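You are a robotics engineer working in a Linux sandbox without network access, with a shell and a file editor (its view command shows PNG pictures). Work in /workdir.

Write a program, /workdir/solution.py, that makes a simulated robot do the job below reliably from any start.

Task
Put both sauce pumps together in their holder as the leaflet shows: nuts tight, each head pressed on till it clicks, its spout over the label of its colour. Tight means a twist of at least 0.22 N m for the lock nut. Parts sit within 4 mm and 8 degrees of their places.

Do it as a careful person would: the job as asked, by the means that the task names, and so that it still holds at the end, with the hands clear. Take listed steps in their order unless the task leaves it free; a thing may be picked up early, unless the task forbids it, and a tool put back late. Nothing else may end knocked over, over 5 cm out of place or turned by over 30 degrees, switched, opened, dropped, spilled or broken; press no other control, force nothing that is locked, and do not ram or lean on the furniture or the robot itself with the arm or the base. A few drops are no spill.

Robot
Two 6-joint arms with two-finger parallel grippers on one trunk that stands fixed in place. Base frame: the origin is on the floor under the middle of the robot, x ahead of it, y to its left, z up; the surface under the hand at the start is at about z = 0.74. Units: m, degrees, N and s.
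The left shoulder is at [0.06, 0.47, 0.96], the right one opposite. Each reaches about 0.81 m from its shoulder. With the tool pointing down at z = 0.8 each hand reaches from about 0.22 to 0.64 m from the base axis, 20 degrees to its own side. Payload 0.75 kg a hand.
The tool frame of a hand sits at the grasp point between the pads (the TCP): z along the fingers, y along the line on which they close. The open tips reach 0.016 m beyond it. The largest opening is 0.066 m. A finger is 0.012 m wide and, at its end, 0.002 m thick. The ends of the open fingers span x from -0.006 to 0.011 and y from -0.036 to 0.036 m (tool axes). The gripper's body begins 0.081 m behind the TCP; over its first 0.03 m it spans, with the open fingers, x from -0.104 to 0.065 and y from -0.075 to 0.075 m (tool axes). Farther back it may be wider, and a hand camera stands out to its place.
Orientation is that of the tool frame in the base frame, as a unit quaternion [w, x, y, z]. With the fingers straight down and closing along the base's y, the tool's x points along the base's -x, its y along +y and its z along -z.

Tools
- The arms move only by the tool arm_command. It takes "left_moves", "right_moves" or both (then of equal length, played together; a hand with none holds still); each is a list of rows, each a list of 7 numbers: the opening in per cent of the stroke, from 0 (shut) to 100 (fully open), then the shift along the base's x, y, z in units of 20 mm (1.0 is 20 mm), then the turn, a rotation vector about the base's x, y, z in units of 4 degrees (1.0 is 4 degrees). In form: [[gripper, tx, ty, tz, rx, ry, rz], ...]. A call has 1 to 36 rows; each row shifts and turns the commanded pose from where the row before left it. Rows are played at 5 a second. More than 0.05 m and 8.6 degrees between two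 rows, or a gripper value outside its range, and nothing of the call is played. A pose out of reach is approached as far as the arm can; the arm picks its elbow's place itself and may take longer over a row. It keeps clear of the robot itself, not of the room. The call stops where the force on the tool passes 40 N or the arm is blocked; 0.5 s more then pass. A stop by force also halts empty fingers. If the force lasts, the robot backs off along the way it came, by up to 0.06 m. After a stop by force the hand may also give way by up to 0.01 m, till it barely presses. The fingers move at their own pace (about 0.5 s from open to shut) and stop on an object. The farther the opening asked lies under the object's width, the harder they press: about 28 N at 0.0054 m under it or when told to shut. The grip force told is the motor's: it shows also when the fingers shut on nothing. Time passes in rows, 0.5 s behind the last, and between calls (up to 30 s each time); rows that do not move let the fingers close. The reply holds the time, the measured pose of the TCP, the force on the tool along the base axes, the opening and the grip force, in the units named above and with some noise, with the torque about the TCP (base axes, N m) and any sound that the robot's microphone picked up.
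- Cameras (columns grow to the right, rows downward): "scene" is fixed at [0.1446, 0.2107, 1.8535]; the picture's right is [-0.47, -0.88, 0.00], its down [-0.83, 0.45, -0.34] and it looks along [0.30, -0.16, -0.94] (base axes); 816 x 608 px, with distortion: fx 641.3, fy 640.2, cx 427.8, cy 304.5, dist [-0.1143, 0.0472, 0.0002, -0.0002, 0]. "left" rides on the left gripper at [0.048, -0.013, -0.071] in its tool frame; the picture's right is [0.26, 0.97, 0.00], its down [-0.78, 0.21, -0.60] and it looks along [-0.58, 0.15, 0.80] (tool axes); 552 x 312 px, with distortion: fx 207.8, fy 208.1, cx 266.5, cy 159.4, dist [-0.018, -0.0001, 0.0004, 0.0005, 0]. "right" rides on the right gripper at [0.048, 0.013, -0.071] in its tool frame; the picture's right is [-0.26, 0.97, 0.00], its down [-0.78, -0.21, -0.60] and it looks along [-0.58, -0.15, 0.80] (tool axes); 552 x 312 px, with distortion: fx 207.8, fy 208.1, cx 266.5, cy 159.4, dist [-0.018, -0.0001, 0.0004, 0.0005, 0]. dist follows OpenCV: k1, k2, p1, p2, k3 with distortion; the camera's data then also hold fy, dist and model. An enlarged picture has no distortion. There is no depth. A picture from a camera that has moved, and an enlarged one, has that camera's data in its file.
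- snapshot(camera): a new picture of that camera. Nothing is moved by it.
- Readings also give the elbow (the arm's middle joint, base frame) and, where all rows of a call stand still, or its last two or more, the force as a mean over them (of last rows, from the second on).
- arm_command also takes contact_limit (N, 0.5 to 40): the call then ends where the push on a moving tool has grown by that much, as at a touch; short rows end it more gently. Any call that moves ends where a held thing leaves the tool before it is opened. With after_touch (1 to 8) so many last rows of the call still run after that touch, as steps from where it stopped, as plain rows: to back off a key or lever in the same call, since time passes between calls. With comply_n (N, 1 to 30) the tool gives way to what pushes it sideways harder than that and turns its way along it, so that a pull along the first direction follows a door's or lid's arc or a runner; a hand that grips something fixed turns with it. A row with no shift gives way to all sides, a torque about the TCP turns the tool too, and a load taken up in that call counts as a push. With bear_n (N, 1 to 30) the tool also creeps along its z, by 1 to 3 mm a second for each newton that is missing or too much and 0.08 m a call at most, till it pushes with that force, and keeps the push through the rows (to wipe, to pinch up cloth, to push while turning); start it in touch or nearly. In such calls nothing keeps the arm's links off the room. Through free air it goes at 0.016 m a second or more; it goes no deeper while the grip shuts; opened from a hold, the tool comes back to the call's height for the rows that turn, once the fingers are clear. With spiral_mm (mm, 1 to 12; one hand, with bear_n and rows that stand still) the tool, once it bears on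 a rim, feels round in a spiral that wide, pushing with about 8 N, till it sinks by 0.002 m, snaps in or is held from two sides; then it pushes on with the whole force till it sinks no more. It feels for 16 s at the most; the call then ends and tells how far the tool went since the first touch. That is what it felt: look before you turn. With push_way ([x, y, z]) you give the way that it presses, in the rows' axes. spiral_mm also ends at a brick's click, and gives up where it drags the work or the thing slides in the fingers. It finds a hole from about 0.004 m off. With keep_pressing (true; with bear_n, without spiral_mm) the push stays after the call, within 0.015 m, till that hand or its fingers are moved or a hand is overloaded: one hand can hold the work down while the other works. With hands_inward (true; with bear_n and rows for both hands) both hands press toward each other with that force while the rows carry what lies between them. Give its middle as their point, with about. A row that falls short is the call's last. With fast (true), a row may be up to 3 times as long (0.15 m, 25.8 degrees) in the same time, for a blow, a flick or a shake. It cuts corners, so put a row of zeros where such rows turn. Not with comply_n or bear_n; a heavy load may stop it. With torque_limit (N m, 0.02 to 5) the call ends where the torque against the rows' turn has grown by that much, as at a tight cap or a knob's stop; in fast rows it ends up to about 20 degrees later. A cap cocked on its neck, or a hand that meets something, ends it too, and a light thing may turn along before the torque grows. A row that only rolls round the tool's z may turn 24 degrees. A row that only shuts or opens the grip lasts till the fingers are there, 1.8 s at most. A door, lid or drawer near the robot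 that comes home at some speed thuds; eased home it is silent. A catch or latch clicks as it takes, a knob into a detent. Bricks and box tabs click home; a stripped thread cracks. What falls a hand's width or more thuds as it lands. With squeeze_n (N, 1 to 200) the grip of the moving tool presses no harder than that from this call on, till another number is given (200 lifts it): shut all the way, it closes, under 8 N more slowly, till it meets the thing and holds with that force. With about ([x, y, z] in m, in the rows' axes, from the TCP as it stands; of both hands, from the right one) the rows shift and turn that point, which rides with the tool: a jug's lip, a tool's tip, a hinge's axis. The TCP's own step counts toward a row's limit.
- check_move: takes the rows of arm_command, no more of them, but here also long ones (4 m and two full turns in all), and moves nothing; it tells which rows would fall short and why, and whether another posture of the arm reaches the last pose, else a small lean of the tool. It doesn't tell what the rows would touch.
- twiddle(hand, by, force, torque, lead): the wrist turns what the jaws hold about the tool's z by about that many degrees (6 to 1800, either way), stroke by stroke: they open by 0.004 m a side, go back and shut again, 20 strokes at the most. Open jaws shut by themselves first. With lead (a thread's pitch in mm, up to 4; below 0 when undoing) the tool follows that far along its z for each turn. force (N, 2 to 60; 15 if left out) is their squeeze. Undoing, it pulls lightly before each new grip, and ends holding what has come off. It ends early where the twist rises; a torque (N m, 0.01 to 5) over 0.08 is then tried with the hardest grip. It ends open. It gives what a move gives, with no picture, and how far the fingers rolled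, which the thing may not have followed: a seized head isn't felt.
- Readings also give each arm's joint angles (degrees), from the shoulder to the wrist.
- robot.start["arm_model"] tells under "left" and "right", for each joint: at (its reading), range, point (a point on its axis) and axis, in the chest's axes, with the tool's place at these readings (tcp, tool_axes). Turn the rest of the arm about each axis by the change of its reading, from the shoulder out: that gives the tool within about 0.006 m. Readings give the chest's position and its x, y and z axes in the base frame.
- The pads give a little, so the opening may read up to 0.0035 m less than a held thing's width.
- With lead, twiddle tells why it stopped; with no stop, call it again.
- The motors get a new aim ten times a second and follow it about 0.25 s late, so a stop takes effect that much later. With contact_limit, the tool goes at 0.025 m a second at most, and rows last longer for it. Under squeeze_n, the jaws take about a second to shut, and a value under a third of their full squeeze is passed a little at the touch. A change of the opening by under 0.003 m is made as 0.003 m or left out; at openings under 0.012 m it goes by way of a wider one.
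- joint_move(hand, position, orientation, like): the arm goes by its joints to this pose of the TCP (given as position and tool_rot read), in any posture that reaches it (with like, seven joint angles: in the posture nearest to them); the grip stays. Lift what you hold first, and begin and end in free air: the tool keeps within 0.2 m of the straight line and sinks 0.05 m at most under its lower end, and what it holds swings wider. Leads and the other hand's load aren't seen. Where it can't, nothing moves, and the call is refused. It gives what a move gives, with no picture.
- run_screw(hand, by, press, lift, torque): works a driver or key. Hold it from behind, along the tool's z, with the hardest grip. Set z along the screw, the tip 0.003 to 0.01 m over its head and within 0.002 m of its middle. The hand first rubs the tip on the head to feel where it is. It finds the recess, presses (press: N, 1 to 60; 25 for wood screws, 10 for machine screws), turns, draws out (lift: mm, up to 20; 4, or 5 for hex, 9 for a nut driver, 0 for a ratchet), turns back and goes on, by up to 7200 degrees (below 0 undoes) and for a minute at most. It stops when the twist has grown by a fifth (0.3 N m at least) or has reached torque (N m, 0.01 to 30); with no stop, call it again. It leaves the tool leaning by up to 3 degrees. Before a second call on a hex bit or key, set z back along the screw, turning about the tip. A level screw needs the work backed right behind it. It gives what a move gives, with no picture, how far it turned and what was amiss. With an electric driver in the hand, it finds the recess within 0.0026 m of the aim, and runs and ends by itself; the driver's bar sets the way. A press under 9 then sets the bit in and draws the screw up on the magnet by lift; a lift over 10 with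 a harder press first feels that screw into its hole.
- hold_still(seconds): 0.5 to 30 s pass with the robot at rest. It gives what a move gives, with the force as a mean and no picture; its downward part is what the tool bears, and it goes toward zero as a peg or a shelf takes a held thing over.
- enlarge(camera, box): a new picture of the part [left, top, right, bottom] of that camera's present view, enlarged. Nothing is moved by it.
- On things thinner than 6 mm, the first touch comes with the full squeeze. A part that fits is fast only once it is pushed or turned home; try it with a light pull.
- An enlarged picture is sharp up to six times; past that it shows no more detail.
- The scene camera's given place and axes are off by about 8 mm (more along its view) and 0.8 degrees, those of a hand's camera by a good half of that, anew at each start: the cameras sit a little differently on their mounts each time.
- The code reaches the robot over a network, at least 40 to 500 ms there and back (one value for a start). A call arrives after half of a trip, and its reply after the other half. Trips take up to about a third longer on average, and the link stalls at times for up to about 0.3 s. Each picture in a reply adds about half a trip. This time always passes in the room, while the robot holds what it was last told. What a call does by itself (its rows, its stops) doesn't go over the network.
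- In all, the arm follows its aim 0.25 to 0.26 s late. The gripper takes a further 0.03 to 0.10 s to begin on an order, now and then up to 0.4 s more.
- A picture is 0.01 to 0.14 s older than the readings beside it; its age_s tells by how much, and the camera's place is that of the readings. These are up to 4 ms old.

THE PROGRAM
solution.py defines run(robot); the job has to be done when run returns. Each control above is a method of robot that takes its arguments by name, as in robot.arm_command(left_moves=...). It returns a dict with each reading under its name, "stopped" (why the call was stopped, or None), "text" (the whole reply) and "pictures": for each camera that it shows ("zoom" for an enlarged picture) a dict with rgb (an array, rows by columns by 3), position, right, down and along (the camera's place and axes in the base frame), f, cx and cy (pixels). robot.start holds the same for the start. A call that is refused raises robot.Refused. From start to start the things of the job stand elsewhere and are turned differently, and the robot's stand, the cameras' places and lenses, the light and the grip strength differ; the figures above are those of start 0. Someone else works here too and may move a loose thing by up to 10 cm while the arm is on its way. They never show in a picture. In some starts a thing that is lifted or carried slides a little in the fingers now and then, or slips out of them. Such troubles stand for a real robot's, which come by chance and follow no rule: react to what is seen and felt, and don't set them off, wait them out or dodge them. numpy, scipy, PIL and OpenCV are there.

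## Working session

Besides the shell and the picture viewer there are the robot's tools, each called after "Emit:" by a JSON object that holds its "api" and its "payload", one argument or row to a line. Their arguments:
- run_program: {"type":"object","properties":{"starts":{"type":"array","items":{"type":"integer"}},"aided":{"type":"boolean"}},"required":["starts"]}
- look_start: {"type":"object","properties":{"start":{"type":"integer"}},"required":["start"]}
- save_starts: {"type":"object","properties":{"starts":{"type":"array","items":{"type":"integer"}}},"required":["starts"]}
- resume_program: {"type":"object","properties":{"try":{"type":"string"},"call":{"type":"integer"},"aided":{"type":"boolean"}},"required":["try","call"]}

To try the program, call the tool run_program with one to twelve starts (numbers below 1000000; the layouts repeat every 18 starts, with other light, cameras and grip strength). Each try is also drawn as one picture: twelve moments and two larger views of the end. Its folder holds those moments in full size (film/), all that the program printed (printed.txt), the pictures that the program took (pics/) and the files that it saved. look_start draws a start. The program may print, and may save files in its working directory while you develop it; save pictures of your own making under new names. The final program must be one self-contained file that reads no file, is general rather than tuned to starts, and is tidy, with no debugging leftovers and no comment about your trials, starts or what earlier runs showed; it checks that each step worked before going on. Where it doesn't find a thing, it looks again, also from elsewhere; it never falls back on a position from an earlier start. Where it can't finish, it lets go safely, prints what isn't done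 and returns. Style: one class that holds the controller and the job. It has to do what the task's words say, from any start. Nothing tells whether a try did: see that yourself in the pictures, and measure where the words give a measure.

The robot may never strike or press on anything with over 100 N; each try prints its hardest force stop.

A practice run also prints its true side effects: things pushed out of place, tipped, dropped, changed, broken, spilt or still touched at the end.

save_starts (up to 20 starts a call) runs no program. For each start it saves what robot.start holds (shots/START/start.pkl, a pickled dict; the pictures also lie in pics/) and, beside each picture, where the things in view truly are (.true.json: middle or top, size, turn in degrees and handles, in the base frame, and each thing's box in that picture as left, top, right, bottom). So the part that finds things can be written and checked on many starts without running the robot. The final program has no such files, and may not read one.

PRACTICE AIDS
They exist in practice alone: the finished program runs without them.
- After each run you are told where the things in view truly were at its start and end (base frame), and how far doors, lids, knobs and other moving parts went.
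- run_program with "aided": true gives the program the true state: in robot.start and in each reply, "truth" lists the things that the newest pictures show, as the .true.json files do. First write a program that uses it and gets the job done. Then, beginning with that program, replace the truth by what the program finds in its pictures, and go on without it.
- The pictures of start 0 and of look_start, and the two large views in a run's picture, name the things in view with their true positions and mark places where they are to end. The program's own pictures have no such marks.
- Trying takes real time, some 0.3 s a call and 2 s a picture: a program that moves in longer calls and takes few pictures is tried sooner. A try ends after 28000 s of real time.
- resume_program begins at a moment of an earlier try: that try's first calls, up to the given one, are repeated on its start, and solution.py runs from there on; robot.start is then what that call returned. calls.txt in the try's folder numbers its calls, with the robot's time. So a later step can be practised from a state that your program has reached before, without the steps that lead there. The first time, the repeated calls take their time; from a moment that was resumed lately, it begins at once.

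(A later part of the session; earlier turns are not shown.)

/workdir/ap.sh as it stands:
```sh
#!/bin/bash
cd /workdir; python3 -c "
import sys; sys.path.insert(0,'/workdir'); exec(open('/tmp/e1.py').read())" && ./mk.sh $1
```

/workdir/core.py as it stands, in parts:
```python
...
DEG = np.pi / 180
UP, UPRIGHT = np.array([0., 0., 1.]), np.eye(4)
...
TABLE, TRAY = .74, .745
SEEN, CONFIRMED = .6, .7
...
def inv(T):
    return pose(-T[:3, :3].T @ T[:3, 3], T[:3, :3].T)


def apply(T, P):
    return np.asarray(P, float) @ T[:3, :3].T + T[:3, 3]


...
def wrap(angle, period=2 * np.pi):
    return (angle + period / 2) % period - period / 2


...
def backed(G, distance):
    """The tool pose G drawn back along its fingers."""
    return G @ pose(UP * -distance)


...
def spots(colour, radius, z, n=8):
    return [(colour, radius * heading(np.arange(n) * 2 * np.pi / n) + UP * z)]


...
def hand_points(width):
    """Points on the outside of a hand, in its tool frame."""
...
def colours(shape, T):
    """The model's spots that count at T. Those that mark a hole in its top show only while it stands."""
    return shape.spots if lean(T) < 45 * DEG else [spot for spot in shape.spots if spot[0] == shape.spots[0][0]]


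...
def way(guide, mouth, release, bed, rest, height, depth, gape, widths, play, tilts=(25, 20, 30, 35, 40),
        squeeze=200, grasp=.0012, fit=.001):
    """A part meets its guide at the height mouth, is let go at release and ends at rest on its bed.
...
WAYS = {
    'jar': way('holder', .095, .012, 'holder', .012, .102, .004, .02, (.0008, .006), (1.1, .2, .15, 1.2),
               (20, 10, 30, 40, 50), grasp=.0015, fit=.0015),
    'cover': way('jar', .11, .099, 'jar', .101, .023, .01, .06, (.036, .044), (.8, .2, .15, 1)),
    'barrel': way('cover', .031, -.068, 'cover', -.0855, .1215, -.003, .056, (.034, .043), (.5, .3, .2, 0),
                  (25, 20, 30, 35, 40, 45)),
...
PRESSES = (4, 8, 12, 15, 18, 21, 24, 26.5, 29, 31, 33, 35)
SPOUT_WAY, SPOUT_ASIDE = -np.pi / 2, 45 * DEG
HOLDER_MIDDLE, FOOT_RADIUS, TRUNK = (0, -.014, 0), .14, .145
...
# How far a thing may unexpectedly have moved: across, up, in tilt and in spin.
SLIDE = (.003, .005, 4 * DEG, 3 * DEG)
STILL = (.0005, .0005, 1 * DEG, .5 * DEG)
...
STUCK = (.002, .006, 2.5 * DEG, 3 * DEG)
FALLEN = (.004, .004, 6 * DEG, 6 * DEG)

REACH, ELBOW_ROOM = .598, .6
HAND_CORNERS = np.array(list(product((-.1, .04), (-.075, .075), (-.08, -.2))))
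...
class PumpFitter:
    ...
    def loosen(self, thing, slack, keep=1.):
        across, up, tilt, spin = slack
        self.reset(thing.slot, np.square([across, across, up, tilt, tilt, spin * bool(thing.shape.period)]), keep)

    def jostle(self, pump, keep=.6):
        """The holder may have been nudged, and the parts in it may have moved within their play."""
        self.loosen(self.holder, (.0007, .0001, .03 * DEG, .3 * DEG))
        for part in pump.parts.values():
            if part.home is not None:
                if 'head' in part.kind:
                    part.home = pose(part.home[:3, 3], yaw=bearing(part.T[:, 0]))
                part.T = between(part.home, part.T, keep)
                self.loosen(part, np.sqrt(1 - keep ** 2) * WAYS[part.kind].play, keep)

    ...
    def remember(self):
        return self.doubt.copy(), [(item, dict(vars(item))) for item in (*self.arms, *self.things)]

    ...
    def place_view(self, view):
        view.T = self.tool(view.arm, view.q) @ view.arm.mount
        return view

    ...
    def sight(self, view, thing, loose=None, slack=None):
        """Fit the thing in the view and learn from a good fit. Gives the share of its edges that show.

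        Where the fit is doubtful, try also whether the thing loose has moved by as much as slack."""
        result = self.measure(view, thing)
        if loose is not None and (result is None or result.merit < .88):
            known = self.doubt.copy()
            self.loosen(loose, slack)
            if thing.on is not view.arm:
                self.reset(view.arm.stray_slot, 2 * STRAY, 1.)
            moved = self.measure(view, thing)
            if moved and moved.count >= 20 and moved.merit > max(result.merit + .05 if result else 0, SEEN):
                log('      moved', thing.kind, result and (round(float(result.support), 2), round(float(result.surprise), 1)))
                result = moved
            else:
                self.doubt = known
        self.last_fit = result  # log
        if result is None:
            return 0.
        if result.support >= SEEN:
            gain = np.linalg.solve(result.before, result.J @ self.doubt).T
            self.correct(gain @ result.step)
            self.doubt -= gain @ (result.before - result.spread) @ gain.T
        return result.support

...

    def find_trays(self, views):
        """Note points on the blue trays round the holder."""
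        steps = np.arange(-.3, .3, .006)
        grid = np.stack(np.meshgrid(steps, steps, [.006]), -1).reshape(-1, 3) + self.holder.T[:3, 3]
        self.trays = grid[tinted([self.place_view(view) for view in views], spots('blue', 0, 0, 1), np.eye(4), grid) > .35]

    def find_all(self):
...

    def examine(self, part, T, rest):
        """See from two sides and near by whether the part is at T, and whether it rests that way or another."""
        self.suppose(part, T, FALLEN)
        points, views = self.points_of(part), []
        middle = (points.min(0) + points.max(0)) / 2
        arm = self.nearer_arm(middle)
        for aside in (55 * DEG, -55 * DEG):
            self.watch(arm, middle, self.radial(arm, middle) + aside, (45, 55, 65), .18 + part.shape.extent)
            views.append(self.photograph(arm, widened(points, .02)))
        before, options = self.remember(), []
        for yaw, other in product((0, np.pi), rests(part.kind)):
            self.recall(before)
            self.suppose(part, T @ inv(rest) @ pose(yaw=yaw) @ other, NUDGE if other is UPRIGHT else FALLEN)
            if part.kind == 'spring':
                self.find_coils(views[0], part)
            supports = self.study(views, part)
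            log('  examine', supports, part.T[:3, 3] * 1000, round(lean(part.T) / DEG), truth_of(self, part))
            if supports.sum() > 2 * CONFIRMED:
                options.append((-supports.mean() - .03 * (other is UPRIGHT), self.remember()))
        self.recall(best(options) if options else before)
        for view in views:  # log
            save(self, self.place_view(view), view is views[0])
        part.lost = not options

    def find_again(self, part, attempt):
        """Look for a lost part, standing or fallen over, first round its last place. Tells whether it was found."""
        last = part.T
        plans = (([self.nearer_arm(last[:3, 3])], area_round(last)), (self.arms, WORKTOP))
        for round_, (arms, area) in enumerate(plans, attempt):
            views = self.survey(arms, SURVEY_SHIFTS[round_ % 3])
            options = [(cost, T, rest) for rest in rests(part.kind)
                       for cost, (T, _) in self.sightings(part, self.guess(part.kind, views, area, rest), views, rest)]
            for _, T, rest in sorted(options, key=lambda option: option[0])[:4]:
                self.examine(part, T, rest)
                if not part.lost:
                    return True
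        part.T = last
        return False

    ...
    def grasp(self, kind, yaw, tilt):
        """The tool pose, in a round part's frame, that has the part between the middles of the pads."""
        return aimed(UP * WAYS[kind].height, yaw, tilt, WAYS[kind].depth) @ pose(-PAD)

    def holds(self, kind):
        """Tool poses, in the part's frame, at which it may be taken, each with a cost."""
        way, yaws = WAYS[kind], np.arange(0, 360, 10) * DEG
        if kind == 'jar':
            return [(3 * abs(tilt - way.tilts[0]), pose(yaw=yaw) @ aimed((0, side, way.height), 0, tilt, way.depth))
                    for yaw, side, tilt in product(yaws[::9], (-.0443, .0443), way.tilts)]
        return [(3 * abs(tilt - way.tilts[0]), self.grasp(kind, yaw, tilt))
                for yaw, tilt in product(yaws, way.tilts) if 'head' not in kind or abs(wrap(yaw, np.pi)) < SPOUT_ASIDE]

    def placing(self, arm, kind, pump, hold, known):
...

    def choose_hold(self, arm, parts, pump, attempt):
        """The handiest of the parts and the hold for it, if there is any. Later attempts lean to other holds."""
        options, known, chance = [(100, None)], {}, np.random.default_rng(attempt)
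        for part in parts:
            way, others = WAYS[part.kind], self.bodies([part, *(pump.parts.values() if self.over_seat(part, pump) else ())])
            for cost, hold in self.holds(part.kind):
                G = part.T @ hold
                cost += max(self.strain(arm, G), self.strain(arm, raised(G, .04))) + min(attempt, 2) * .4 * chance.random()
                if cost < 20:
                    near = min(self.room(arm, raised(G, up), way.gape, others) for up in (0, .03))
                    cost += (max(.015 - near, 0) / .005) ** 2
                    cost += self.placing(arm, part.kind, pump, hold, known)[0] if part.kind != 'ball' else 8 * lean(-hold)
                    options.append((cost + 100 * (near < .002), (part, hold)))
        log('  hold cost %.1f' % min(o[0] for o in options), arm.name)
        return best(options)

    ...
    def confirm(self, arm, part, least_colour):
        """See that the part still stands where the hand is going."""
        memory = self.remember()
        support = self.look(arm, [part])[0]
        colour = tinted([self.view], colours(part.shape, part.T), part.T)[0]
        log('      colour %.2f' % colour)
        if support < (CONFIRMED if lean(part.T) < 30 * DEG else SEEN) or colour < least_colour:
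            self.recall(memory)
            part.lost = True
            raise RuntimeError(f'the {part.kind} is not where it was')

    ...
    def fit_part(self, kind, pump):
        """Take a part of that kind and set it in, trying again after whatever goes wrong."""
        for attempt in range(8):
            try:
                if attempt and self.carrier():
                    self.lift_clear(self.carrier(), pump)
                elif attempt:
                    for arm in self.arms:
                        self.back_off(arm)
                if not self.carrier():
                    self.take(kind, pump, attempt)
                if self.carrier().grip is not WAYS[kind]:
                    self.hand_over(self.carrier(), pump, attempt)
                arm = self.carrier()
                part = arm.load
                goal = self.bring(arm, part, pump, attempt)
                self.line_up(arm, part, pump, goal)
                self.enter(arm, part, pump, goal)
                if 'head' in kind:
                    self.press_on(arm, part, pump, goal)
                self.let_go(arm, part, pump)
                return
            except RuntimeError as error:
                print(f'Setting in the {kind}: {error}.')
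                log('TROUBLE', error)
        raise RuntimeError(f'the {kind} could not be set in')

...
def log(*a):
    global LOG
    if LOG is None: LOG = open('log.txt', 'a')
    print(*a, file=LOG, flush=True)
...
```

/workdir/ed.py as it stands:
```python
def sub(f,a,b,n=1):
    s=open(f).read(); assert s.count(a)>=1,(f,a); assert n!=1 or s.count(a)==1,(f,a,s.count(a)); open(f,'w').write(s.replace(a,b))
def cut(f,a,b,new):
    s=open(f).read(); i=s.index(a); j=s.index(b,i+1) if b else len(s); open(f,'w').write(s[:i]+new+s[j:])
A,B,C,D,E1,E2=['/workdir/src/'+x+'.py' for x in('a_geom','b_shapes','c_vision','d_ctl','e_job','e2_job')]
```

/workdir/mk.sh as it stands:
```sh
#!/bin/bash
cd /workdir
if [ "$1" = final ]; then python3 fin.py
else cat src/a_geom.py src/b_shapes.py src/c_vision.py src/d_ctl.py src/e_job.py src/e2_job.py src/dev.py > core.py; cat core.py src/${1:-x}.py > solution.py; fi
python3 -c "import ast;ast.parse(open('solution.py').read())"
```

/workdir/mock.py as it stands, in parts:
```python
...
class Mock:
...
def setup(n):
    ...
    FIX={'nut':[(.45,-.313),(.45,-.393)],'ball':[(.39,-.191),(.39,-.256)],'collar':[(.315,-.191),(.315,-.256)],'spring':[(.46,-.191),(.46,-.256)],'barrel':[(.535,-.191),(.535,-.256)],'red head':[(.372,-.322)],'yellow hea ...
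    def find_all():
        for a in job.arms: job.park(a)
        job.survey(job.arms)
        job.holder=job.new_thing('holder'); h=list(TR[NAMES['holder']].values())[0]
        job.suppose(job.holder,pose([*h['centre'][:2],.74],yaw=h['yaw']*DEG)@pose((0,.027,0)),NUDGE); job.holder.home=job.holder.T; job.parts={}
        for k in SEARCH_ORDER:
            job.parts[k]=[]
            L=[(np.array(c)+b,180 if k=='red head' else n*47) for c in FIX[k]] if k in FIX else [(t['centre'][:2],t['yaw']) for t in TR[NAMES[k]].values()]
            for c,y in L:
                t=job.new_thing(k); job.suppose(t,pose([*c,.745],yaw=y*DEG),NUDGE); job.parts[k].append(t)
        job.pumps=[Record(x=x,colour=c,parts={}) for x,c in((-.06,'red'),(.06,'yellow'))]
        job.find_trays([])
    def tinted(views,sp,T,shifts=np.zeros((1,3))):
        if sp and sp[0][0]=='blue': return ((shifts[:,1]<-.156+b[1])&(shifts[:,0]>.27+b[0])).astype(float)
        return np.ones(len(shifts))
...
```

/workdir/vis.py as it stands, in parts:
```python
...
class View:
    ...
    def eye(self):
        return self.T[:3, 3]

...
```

View /workdir/v/a.png

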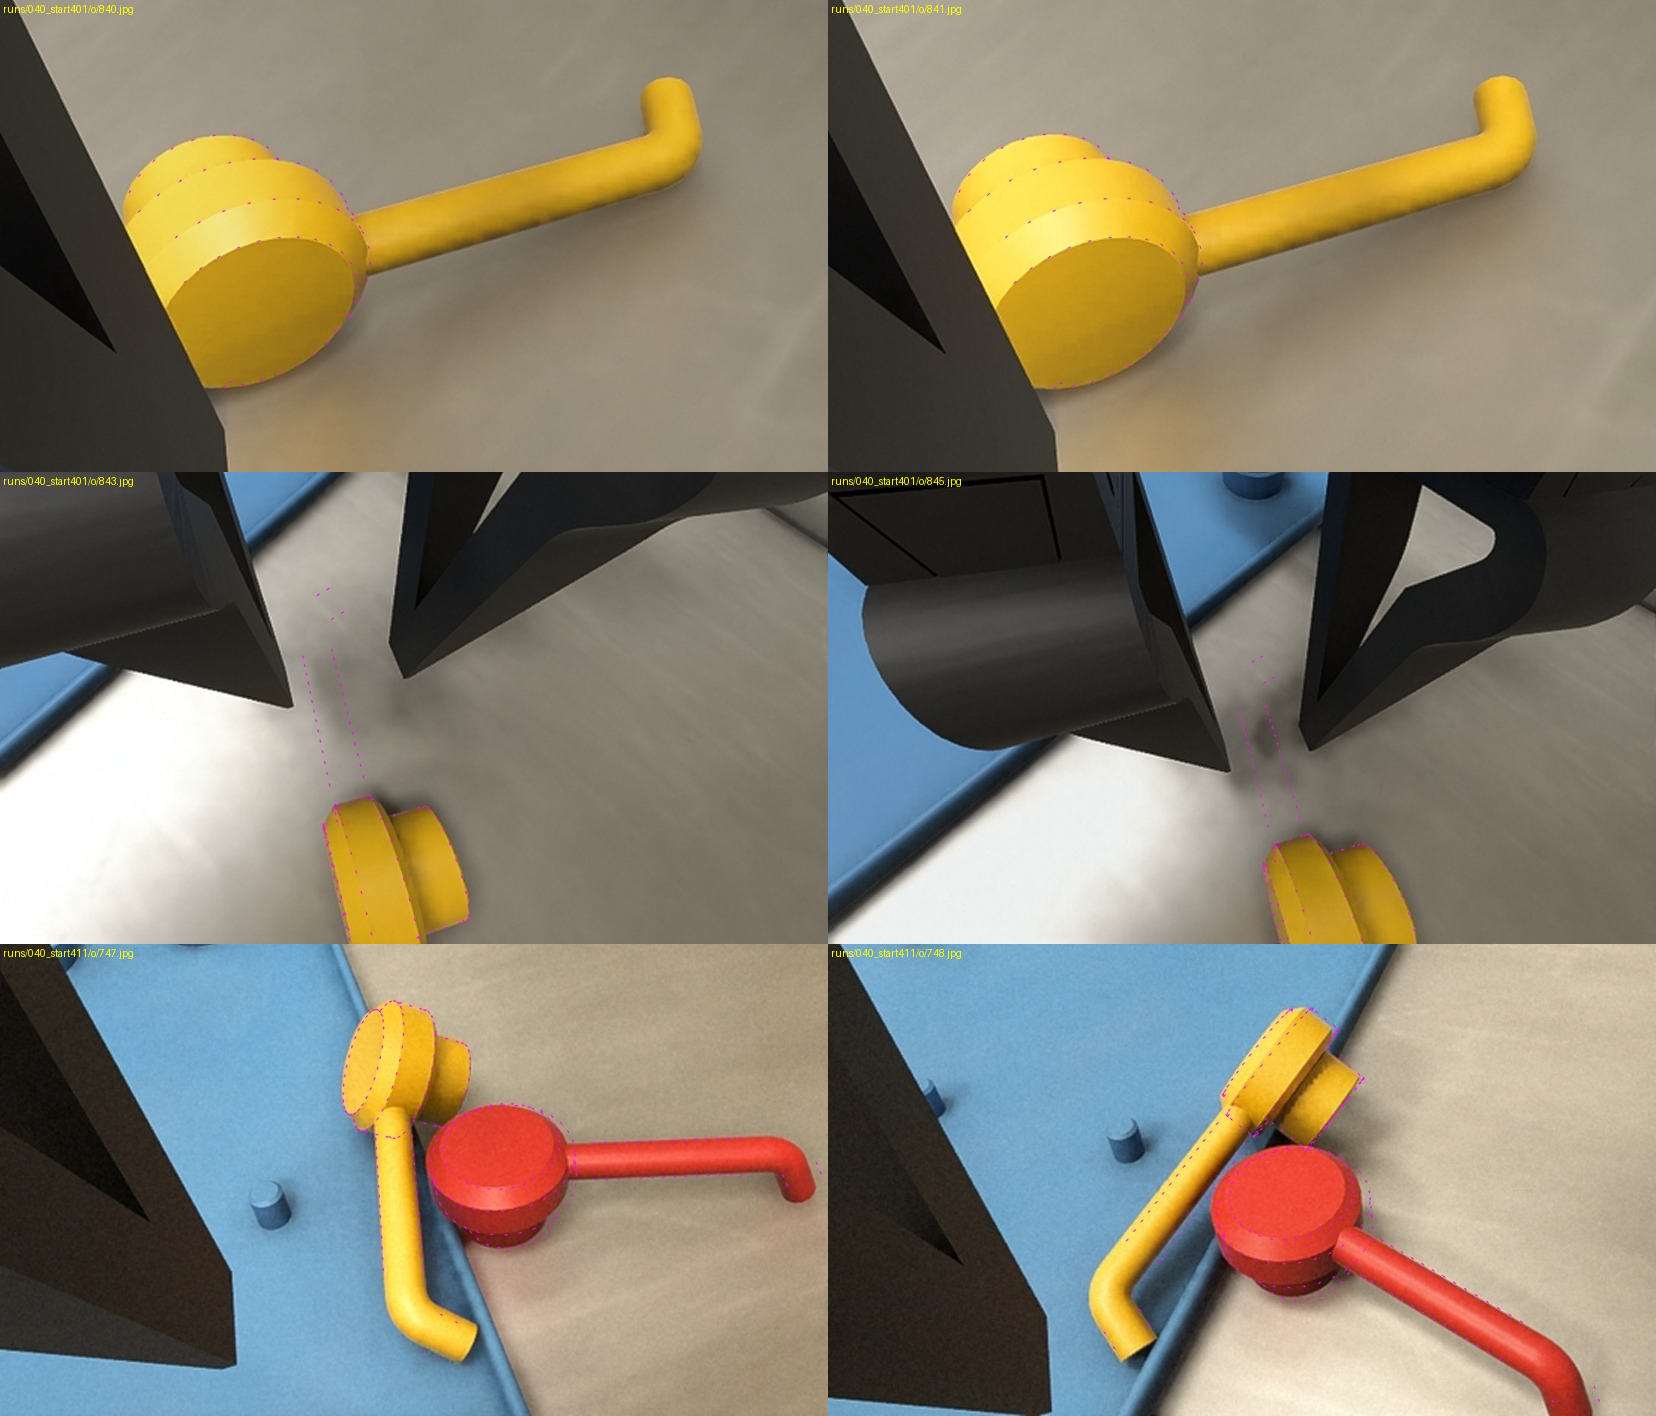

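```bash
cd /workdir && cat > /tmp/e1.py <<'EOF'
from ed import *
sub(D,"SPOUT_WAY, SPOUT_ASIDE = -np.pi / 2, 45 * DEG","SPOUT_WAY, SPOUT_ASIDE = -np.pi / 2, 42 * DEG")
sub(D,"SLIDE = (.003, .005, 4 * DEG, 3 * DEG)","SLIDE = (.003, .006, 3 * DEG, 3 * DEG)")
sub(D,"""FALLEN = (.004, .004, 6 * DEG, 6 * DEG)
""","""FALLEN = (.004, .004, 6 * DEG, 6 * DEG)
SWING = 6 * DEG
""")
sub(D,"""    def jostle(self""",'''    def let_swing(self, part):
        """A held part may have swung about the line on which the fingers close."""
        hold = inv(part.T)
        swing = SWING * np.r_[np.cross(apply(hold, UP * part.on.grip.depth), hold[:3, 1]), hold[:3, 1]]
        self.doubt[np.ix_(part.slot, part.slot)] += np.outer(swing, swing)

    def jostle(self''')
sub(D,"""            self.loosen(loose, slack)
""","""            self.loosen(loose, slack)
            if any(loose is arm.load for arm in self.arms):
                self.let_swing(loose)
""")
cut(E1,"    def find_trays","    def find_all",'''    def find_trays(self, views):
        """Note points on the blue trays."""
        grid = np.stack(np.meshgrid(np.arange(.15, .8, .006), np.arange(-.62, .62, .006), [TRAY + .001]), -1).reshape(-1, 3)
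        self.trays = grid[tinted([self.place_view(view) for view in views], spots('blue', 0, 0, 1), np.eye(4), grid) > .35]

''')
sub(E1,"def examine(self, part, T, rest):","def examine(self, part, T, rest, distant):")
sub(E1,"""            if supports.sum() > 2 * CONFIRMED:
                options.append((-supports.mean() - .03 * (other is UPRIGHT), self.remember()))
""","""            colour = tinted([self.place_view(view) for view in distant], colours(part.shape, part.T)[:2], part.T)[0]
            log('      colour %.2f' % colour)
            if supports.sum() > 2 * CONFIRMED:
                options.append((-supports.mean() - .3 * colour - .03 * (other is UPRIGHT), self.remember()))
""")
sub(E1,"colours(part.shape, part.T)[:2], part.T)[0]\n","colours(part.shape, part.T), part.T)[0]\n")
sub(E1,"self.examine(part, T, rest)","self.examine(part, T, rest, views)")
sub(E2,"""        return [(3 * abs(tilt - way.tilts[0]), self.grasp(kind, yaw, tilt))
                for yaw, tilt in product(yaws, way.tilts) if 'head' not in kind or abs(wrap(yaw, np.pi)) < SPOUT_ASIDE]
""","""        if 'head' in kind:
            return [(3 * abs(tilt - way.tilts[0]) + 250 * back, backed(self.grasp(kind, yaw, tilt), back))
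                    for yaw, tilt, back in product(yaws[abs(wrap(yaws, np.pi)) < SPOUT_ASIDE], way.tilts, (0, .007))]
        return [(3 * abs(tilt - way.tilts[0]), self.grasp(kind, yaw, tilt)) for yaw, tilt in product(yaws, way.tilts)]
""")
sub(E2,"""    def choose_hold(self""",'''    def meets_rim(self, part, G):
        """Whether open fingers at G, round a part on the bare worktop, would come down on the rim of a tray."""
        hand = apply(G, hand_points(WAYS[part.kind].gape))
        tips = hand[hand[:, 2] < part.T[2, 3] + .008]
        return part.T[2, 3] < TRAY - .001 and cdist(tips[:, :2], self.trays[:, :2]).min(initial=1) < .012

    def choose_hold(self''')
sub(E2,"cost += (max(.015 - near, 0) / .005) ** 2\n","cost += (max(.015 - near, 0) / .005) ** 2 + 4 * self.meets_rim(part, G)\n")
sub(E2,"for attempt in range(8):","for attempt in range(10):")
EOF
./ap.sh rb && (python3 mock.py 0 4 2>&1 | tail -20 | cut -c1-200)
```

```text
     tighten left 25.0 -104.25834646425909 5.741653535740909
The nut of the yellow pump is tight; it bore a twist of 0.50 N m.
     tighten right 25.0 -2.7778058534724313 107.22219414652756
The nut of the red pump is tight; it bore a twist of 0.50 N m.
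     turn head right 40.0 108.02550545450381 8.025505454503824
     turn head left 29.999999999999996 -107.34272891102542 -7.228708497642321
   push back [0. 0. 0.] 0.0
Both pumps are put together.
   t 1500 calls 413 cpu 24 stretch 0.598 minpitch 17 hands 0.155 ('left', ['shut_on', 'settle_at', 'approach'], array([0.36, 0.26, 0.77])) roll 80 spin 136 
layout 4
   drag [-16. -24.   0.] right [ -0.   -27.29  91.28] 0.487520851647936
   dragged [-16. -24.   0.] [-16. -24.   0.   0.   0.   0.]  0.082148490579672
     tighten left 25.0 -58.49710514014205 6.502894859857954
The nut of the yellow pump is tight; it bore a twist of 0.50 N m.
     tighten right 35.0 8.041919957035718 108.04191995703572
The nut of the red pump is tight; it bore a twist of 0.50 N m.
     turn head left 29.999999999999996 -68.49710514014205 -88.45923382093555
   push back [16. 24.  0.] 0.0
Both pumps are put together.
   t 1546 calls 444 cpu 25 stretch 0.599 minpitch 18 hands 0.194 ('right', ['shut_on', 'settle_at', 'approach'], array([ 0.61, -0.4 ,  0.8 ])) roll 87 spin 145 
```

Emit:
{"api": "resume_program", "payload": {
  "try": "040_start404",
  "call": 143,
  "aided": true
}}

```text
start 404: the program ran to its end; ended at 437 s after 55 calls; force stops 0; side effects: none; picture: runs/042_start404/film.png
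truly, at the start (base frame, m): sauce pump holder middle [0.453, 0.017, 0.787], turned 107.0 degrees; square sauce jar middle [0.54, 0.416, 0.8], turned -157.0 degrees; jar cover middle [0.403, 0.424, 0.76], turned -95.0 degrees; pump barrel middle [0.535, -0.191, 0.808], turned -90.0 degrees; pump plunger middle [0.477, -0.481, 0.79], turned -144.0 degrees; return spring middle [0.46, -0.191, 0.775], turned -90.0 degrees; valve ball middle [0.39, -0.191, 0.753], turned -90.0 degrees; portion collar middle [0.315, -0.191, 0.752], turned -90.0 degrees; square sauce jar middle [0.54, 0.276, 0.8], turned -95.0 degrees; jar cover middle [0.391, 0.289, 0.76], turned -95.0 degrees; pump barrel middle [0.535, -0.256, 0.808], turned -90.0 degrees; pump plunger middle [0.558, -0.409, 0.795], turned 45.0 degrees; return spring middle [0.46, -0.256, 0.775], turned -90.0 degrees; valve ball middle [0.39, -0.256, 0.753], turned -90.0 degrees; portion collar middle [0.315, -0.256, 0.752], turned -90.0 degrees; lock nut middle [0.45, -0.313, 0.757], turned -90.0 degrees
truly, at the end (base frame, m): sauce pump holder middle [0.453, 0.017, 0.787], turned 107.0 degrees; square sauce jar middle [0.411, 0.065, 0.807], turned 107.0 degrees; jar cover middle [0.447, -0.049, 0.868], turned -163.0 degrees; pump barrel middle [0.447, -0.049, 0.831], turned -73.0 degrees; pump plunger middle [0.477, -0.481, 0.79], turned -144.0 degrees; return spring middle [0.46, -0.191, 0.775], turned -90.0 degrees; valve ball middle [0.39, -0.191, 0.753], turned -90.0 degrees; portion collar middle [0.315, -0.191, 0.752], turned -90.0 degrees; square sauce jar middle [0.446, -0.048, 0.807], turned -163.0 degrees; jar cover middle [0.41, 0.064, 0.868], turned -163.0 degrees; pump barrel middle [0.41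, 0.064, 0.831], turned -81.0 degrees; pump plunger middle [0.558, -0.41, 0.795], turned 45.0 degrees; return spring middle [0.46, -0.256, 0.775], turned -90.0 degrees; valve ball middle [0.39, -0.256, 0.753], turned -90.0 degrees; portion collar middle [0.315, -0.256, 0.752], turned -90.0 degrees; lock nut middle [0.45, -0.313, 0.757], turned -90.0 degrees
```

```bash
cd /workdir && cat runs/042_start404/log.txt | cut -c1-170 | head -32
```

```text
  hold cost 0.9 right
   look 146 r barrel 0.84 n94 s1.4 [ 0.1  1.8  0.1  0.   0.  -0. ] T[5 -3 -0 y-90 t0 z0.745]
      colour 0.93
   look 148 r barrel 0.80 n93 s1.5 [ 0.1  0.2  0.  -0.   0.  -0. ] T[5 -4 -0 y-90 t0 z0.745]
      colour 0.94
  shut 0.0362 32.4 [ 0.09  0.69  0.72 -0.08 -0.31  0.29]
   look 154 r barrel 0.89 n75 s0.7 [ 0.3 -0.7 -0.1 -0.9  0.1  0. ] T[6 -3 -1 y-90 t1 z0.779]
   look 157 r barrel 0.87 n75 s0.4 [ 0.2 -0.1 -0.  -0.1 -0.   0. ] T[5 -1 -1 y-81 t1 z0.902]
   look 157 r cover none  T[6 -5 -0 y1 t0 z0.853]
   look 158 l cover 0.88 n147 s1.2 [ 0.4 -0.9  0.1  0.  -0.   0.1] T[5 -4 -0 y0 t0 z0.853]
      moved barrel (0.86, 3.2)
   look 158 l barrel 0.87 n46 s1.0 [ 1.7  2.8 -1.1  1.4 -0.6  0. ] T[4 -3 -0 y-81 t1 z0.902]
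  off [-0.48 -0.5  -0.02 -0.29 -0.15  0.45] change [-1.49 -3.82  0.35 -1.36  0.63  0.11]
   look 162 r barrel 0.87 n74 s1.7 [-0.8 -1.8  0.3 -1.1  0.2  0. ] T[5 -2 -1 y-81 t1 z0.888]
   look 162 r cover 1.00 n12 s0.3 [ 0.2 -0.1  0.   0.  -0.  -0.1] T[5 -4 -0 y0 t0 z0.853]
   look 163 l cover 0.90 n123 s1.7 [-0.3 -0.5  0.2 -0.   0.   0. ] T[6 -3 -1 y0 t0 z0.853]
   look 163 l barrel 0.85 n39 s1.4 [ 0.2  0.2  0.1  0.2 -0.2  0. ] T[5 -3 1 y-81 t1 z0.888]
  off [ 0.2  -0.23  0.57 -0.14 -0.03 -0.35] change [ 0.56  1.19  0.09  1.04 -0.17  0.05]
   look 167 l cover 0.91 n117 s1.0 [ 0. -0. -0. -0. -0. -0.] T[6 -3 -1 y-1 t0 z0.853]
   look 167 l barrel 0.78 n37 s0.6 [ 0.3  0.  -0.3  0.4 -0.2 -0. ] T[5 -3 0 y-81 t1 z0.875]
  enter 9 [   0.2    -1.16   -9.22    0.17   -0.13 -100.08] [-1.6, -3.2, -3.2]
  enter 25 [  1.36  -1.07 -26.12  -0.13  -0.06 -99.94] [0.0, 1.6, -0.8]
  enter 99 [  0.84  -0.88 -97.46  -0.03  -0.13 -99.71] [-0.1, 1.4, -0.4]
   look 172 l cover 0.98 n94 s1.2 [ 0.1 -0.9  0.1  0.   0.1  0.1] T[5 -4 -0 y-1 t0 z0.853]
   look 172 l barrel 0.77 n85 s1.0 [-0.2  0.1 -0.2 -0.  -0.   0. ] T[5 -4 1 y-81 t0 z0.768]
   look 173 r cover 0.97 n51 s1.6 [-0.  -0.3  0.1 -0.  -0.  -0.2] T[5 -3 -1 y-0 t0 z0.853]
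      moved barrel (0.8, 3.4)
   look 173 r barrel 0.84 n69 s1.2 [ 0.5  0.9  0.6  1.6 -0.8  0. ] T[6 -3 0 y-81 t0 z0.768]
  seated True [ 0.9  -0.62  0.44 -1.3  -1.26  0.  ]
== mark barrel_yellow call 173 t 383 18:29:59 cpu 4 rss 125
  hold cost 0.0 right
   look 175 r barrel 0.84 n96 s0.8 [ 0.1  0.4 -0.  -0.   0.  -0. ] T[5 -2 -0 y-90 t0 z0.745]
```

```bash
cd /workdir && ls && ls runs | tail -5 && cat mk.sh && wc -l src/*.py
```

```text
ap.sh
core.py
dims.py
ed.py
ends.py
fa.py
fb.pkl
fb.py
fc.py
fd.py
fe.pkl
fe.py
ff.py
fg.py
fh.py
fi.py
fin.py
fj.py
fk.py
job.py
kin.py
lib0.py
lint.py
m.sh
meas.py
mk.sh
mock.py
mock2.py
mont.py
old
pics
runs
s0.pkl
s21.pkl
shapes.py
shots
solution.py
src
start0
t1.py
t10.py
t11.py
t12.py
t13.py
t14.py
t15.py
t16.py
t17.py
t18.py
t19.py
t2.py
t20.py
t3.py
t4.py
t5.py
t6.py
t7.py
t8.py
t9.py
v
vis.py
040_start409
040_start410
040_start411
041_start404
042_start404
#!/bin/bash
cd /workdir
if [ "$1" = final ]; then python3 fin.py
else cat src/a_geom.py src/b_shapes.py src/c_vision.py src/d_ctl.py src/e_job.py src/e2_job.py src/dev.py > core.py; cat core.py src/${1:-x}.py > solution.py; fi
python3 -c "import ast;ast.parse(open('solution.py').read())"
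   189 src/a_geom.py
   264 src/b_shapes.py
    38 src/bn.py
   244 src/c_vision.py
   514 src/d_ctl.py
   114 src/dev.py
    25 src/dr.py
   787 src/e2_job.py
   191 src/e_job.py
     4 src/f_run.py
    28 src/fr.py
    27 src/hv.py
    14 src/pb.py
    12 src/probe.py
     7 src/rb.py
     5 src/sv.py
     7 src/x.py
     8 src/xd.py
  2478 total
```

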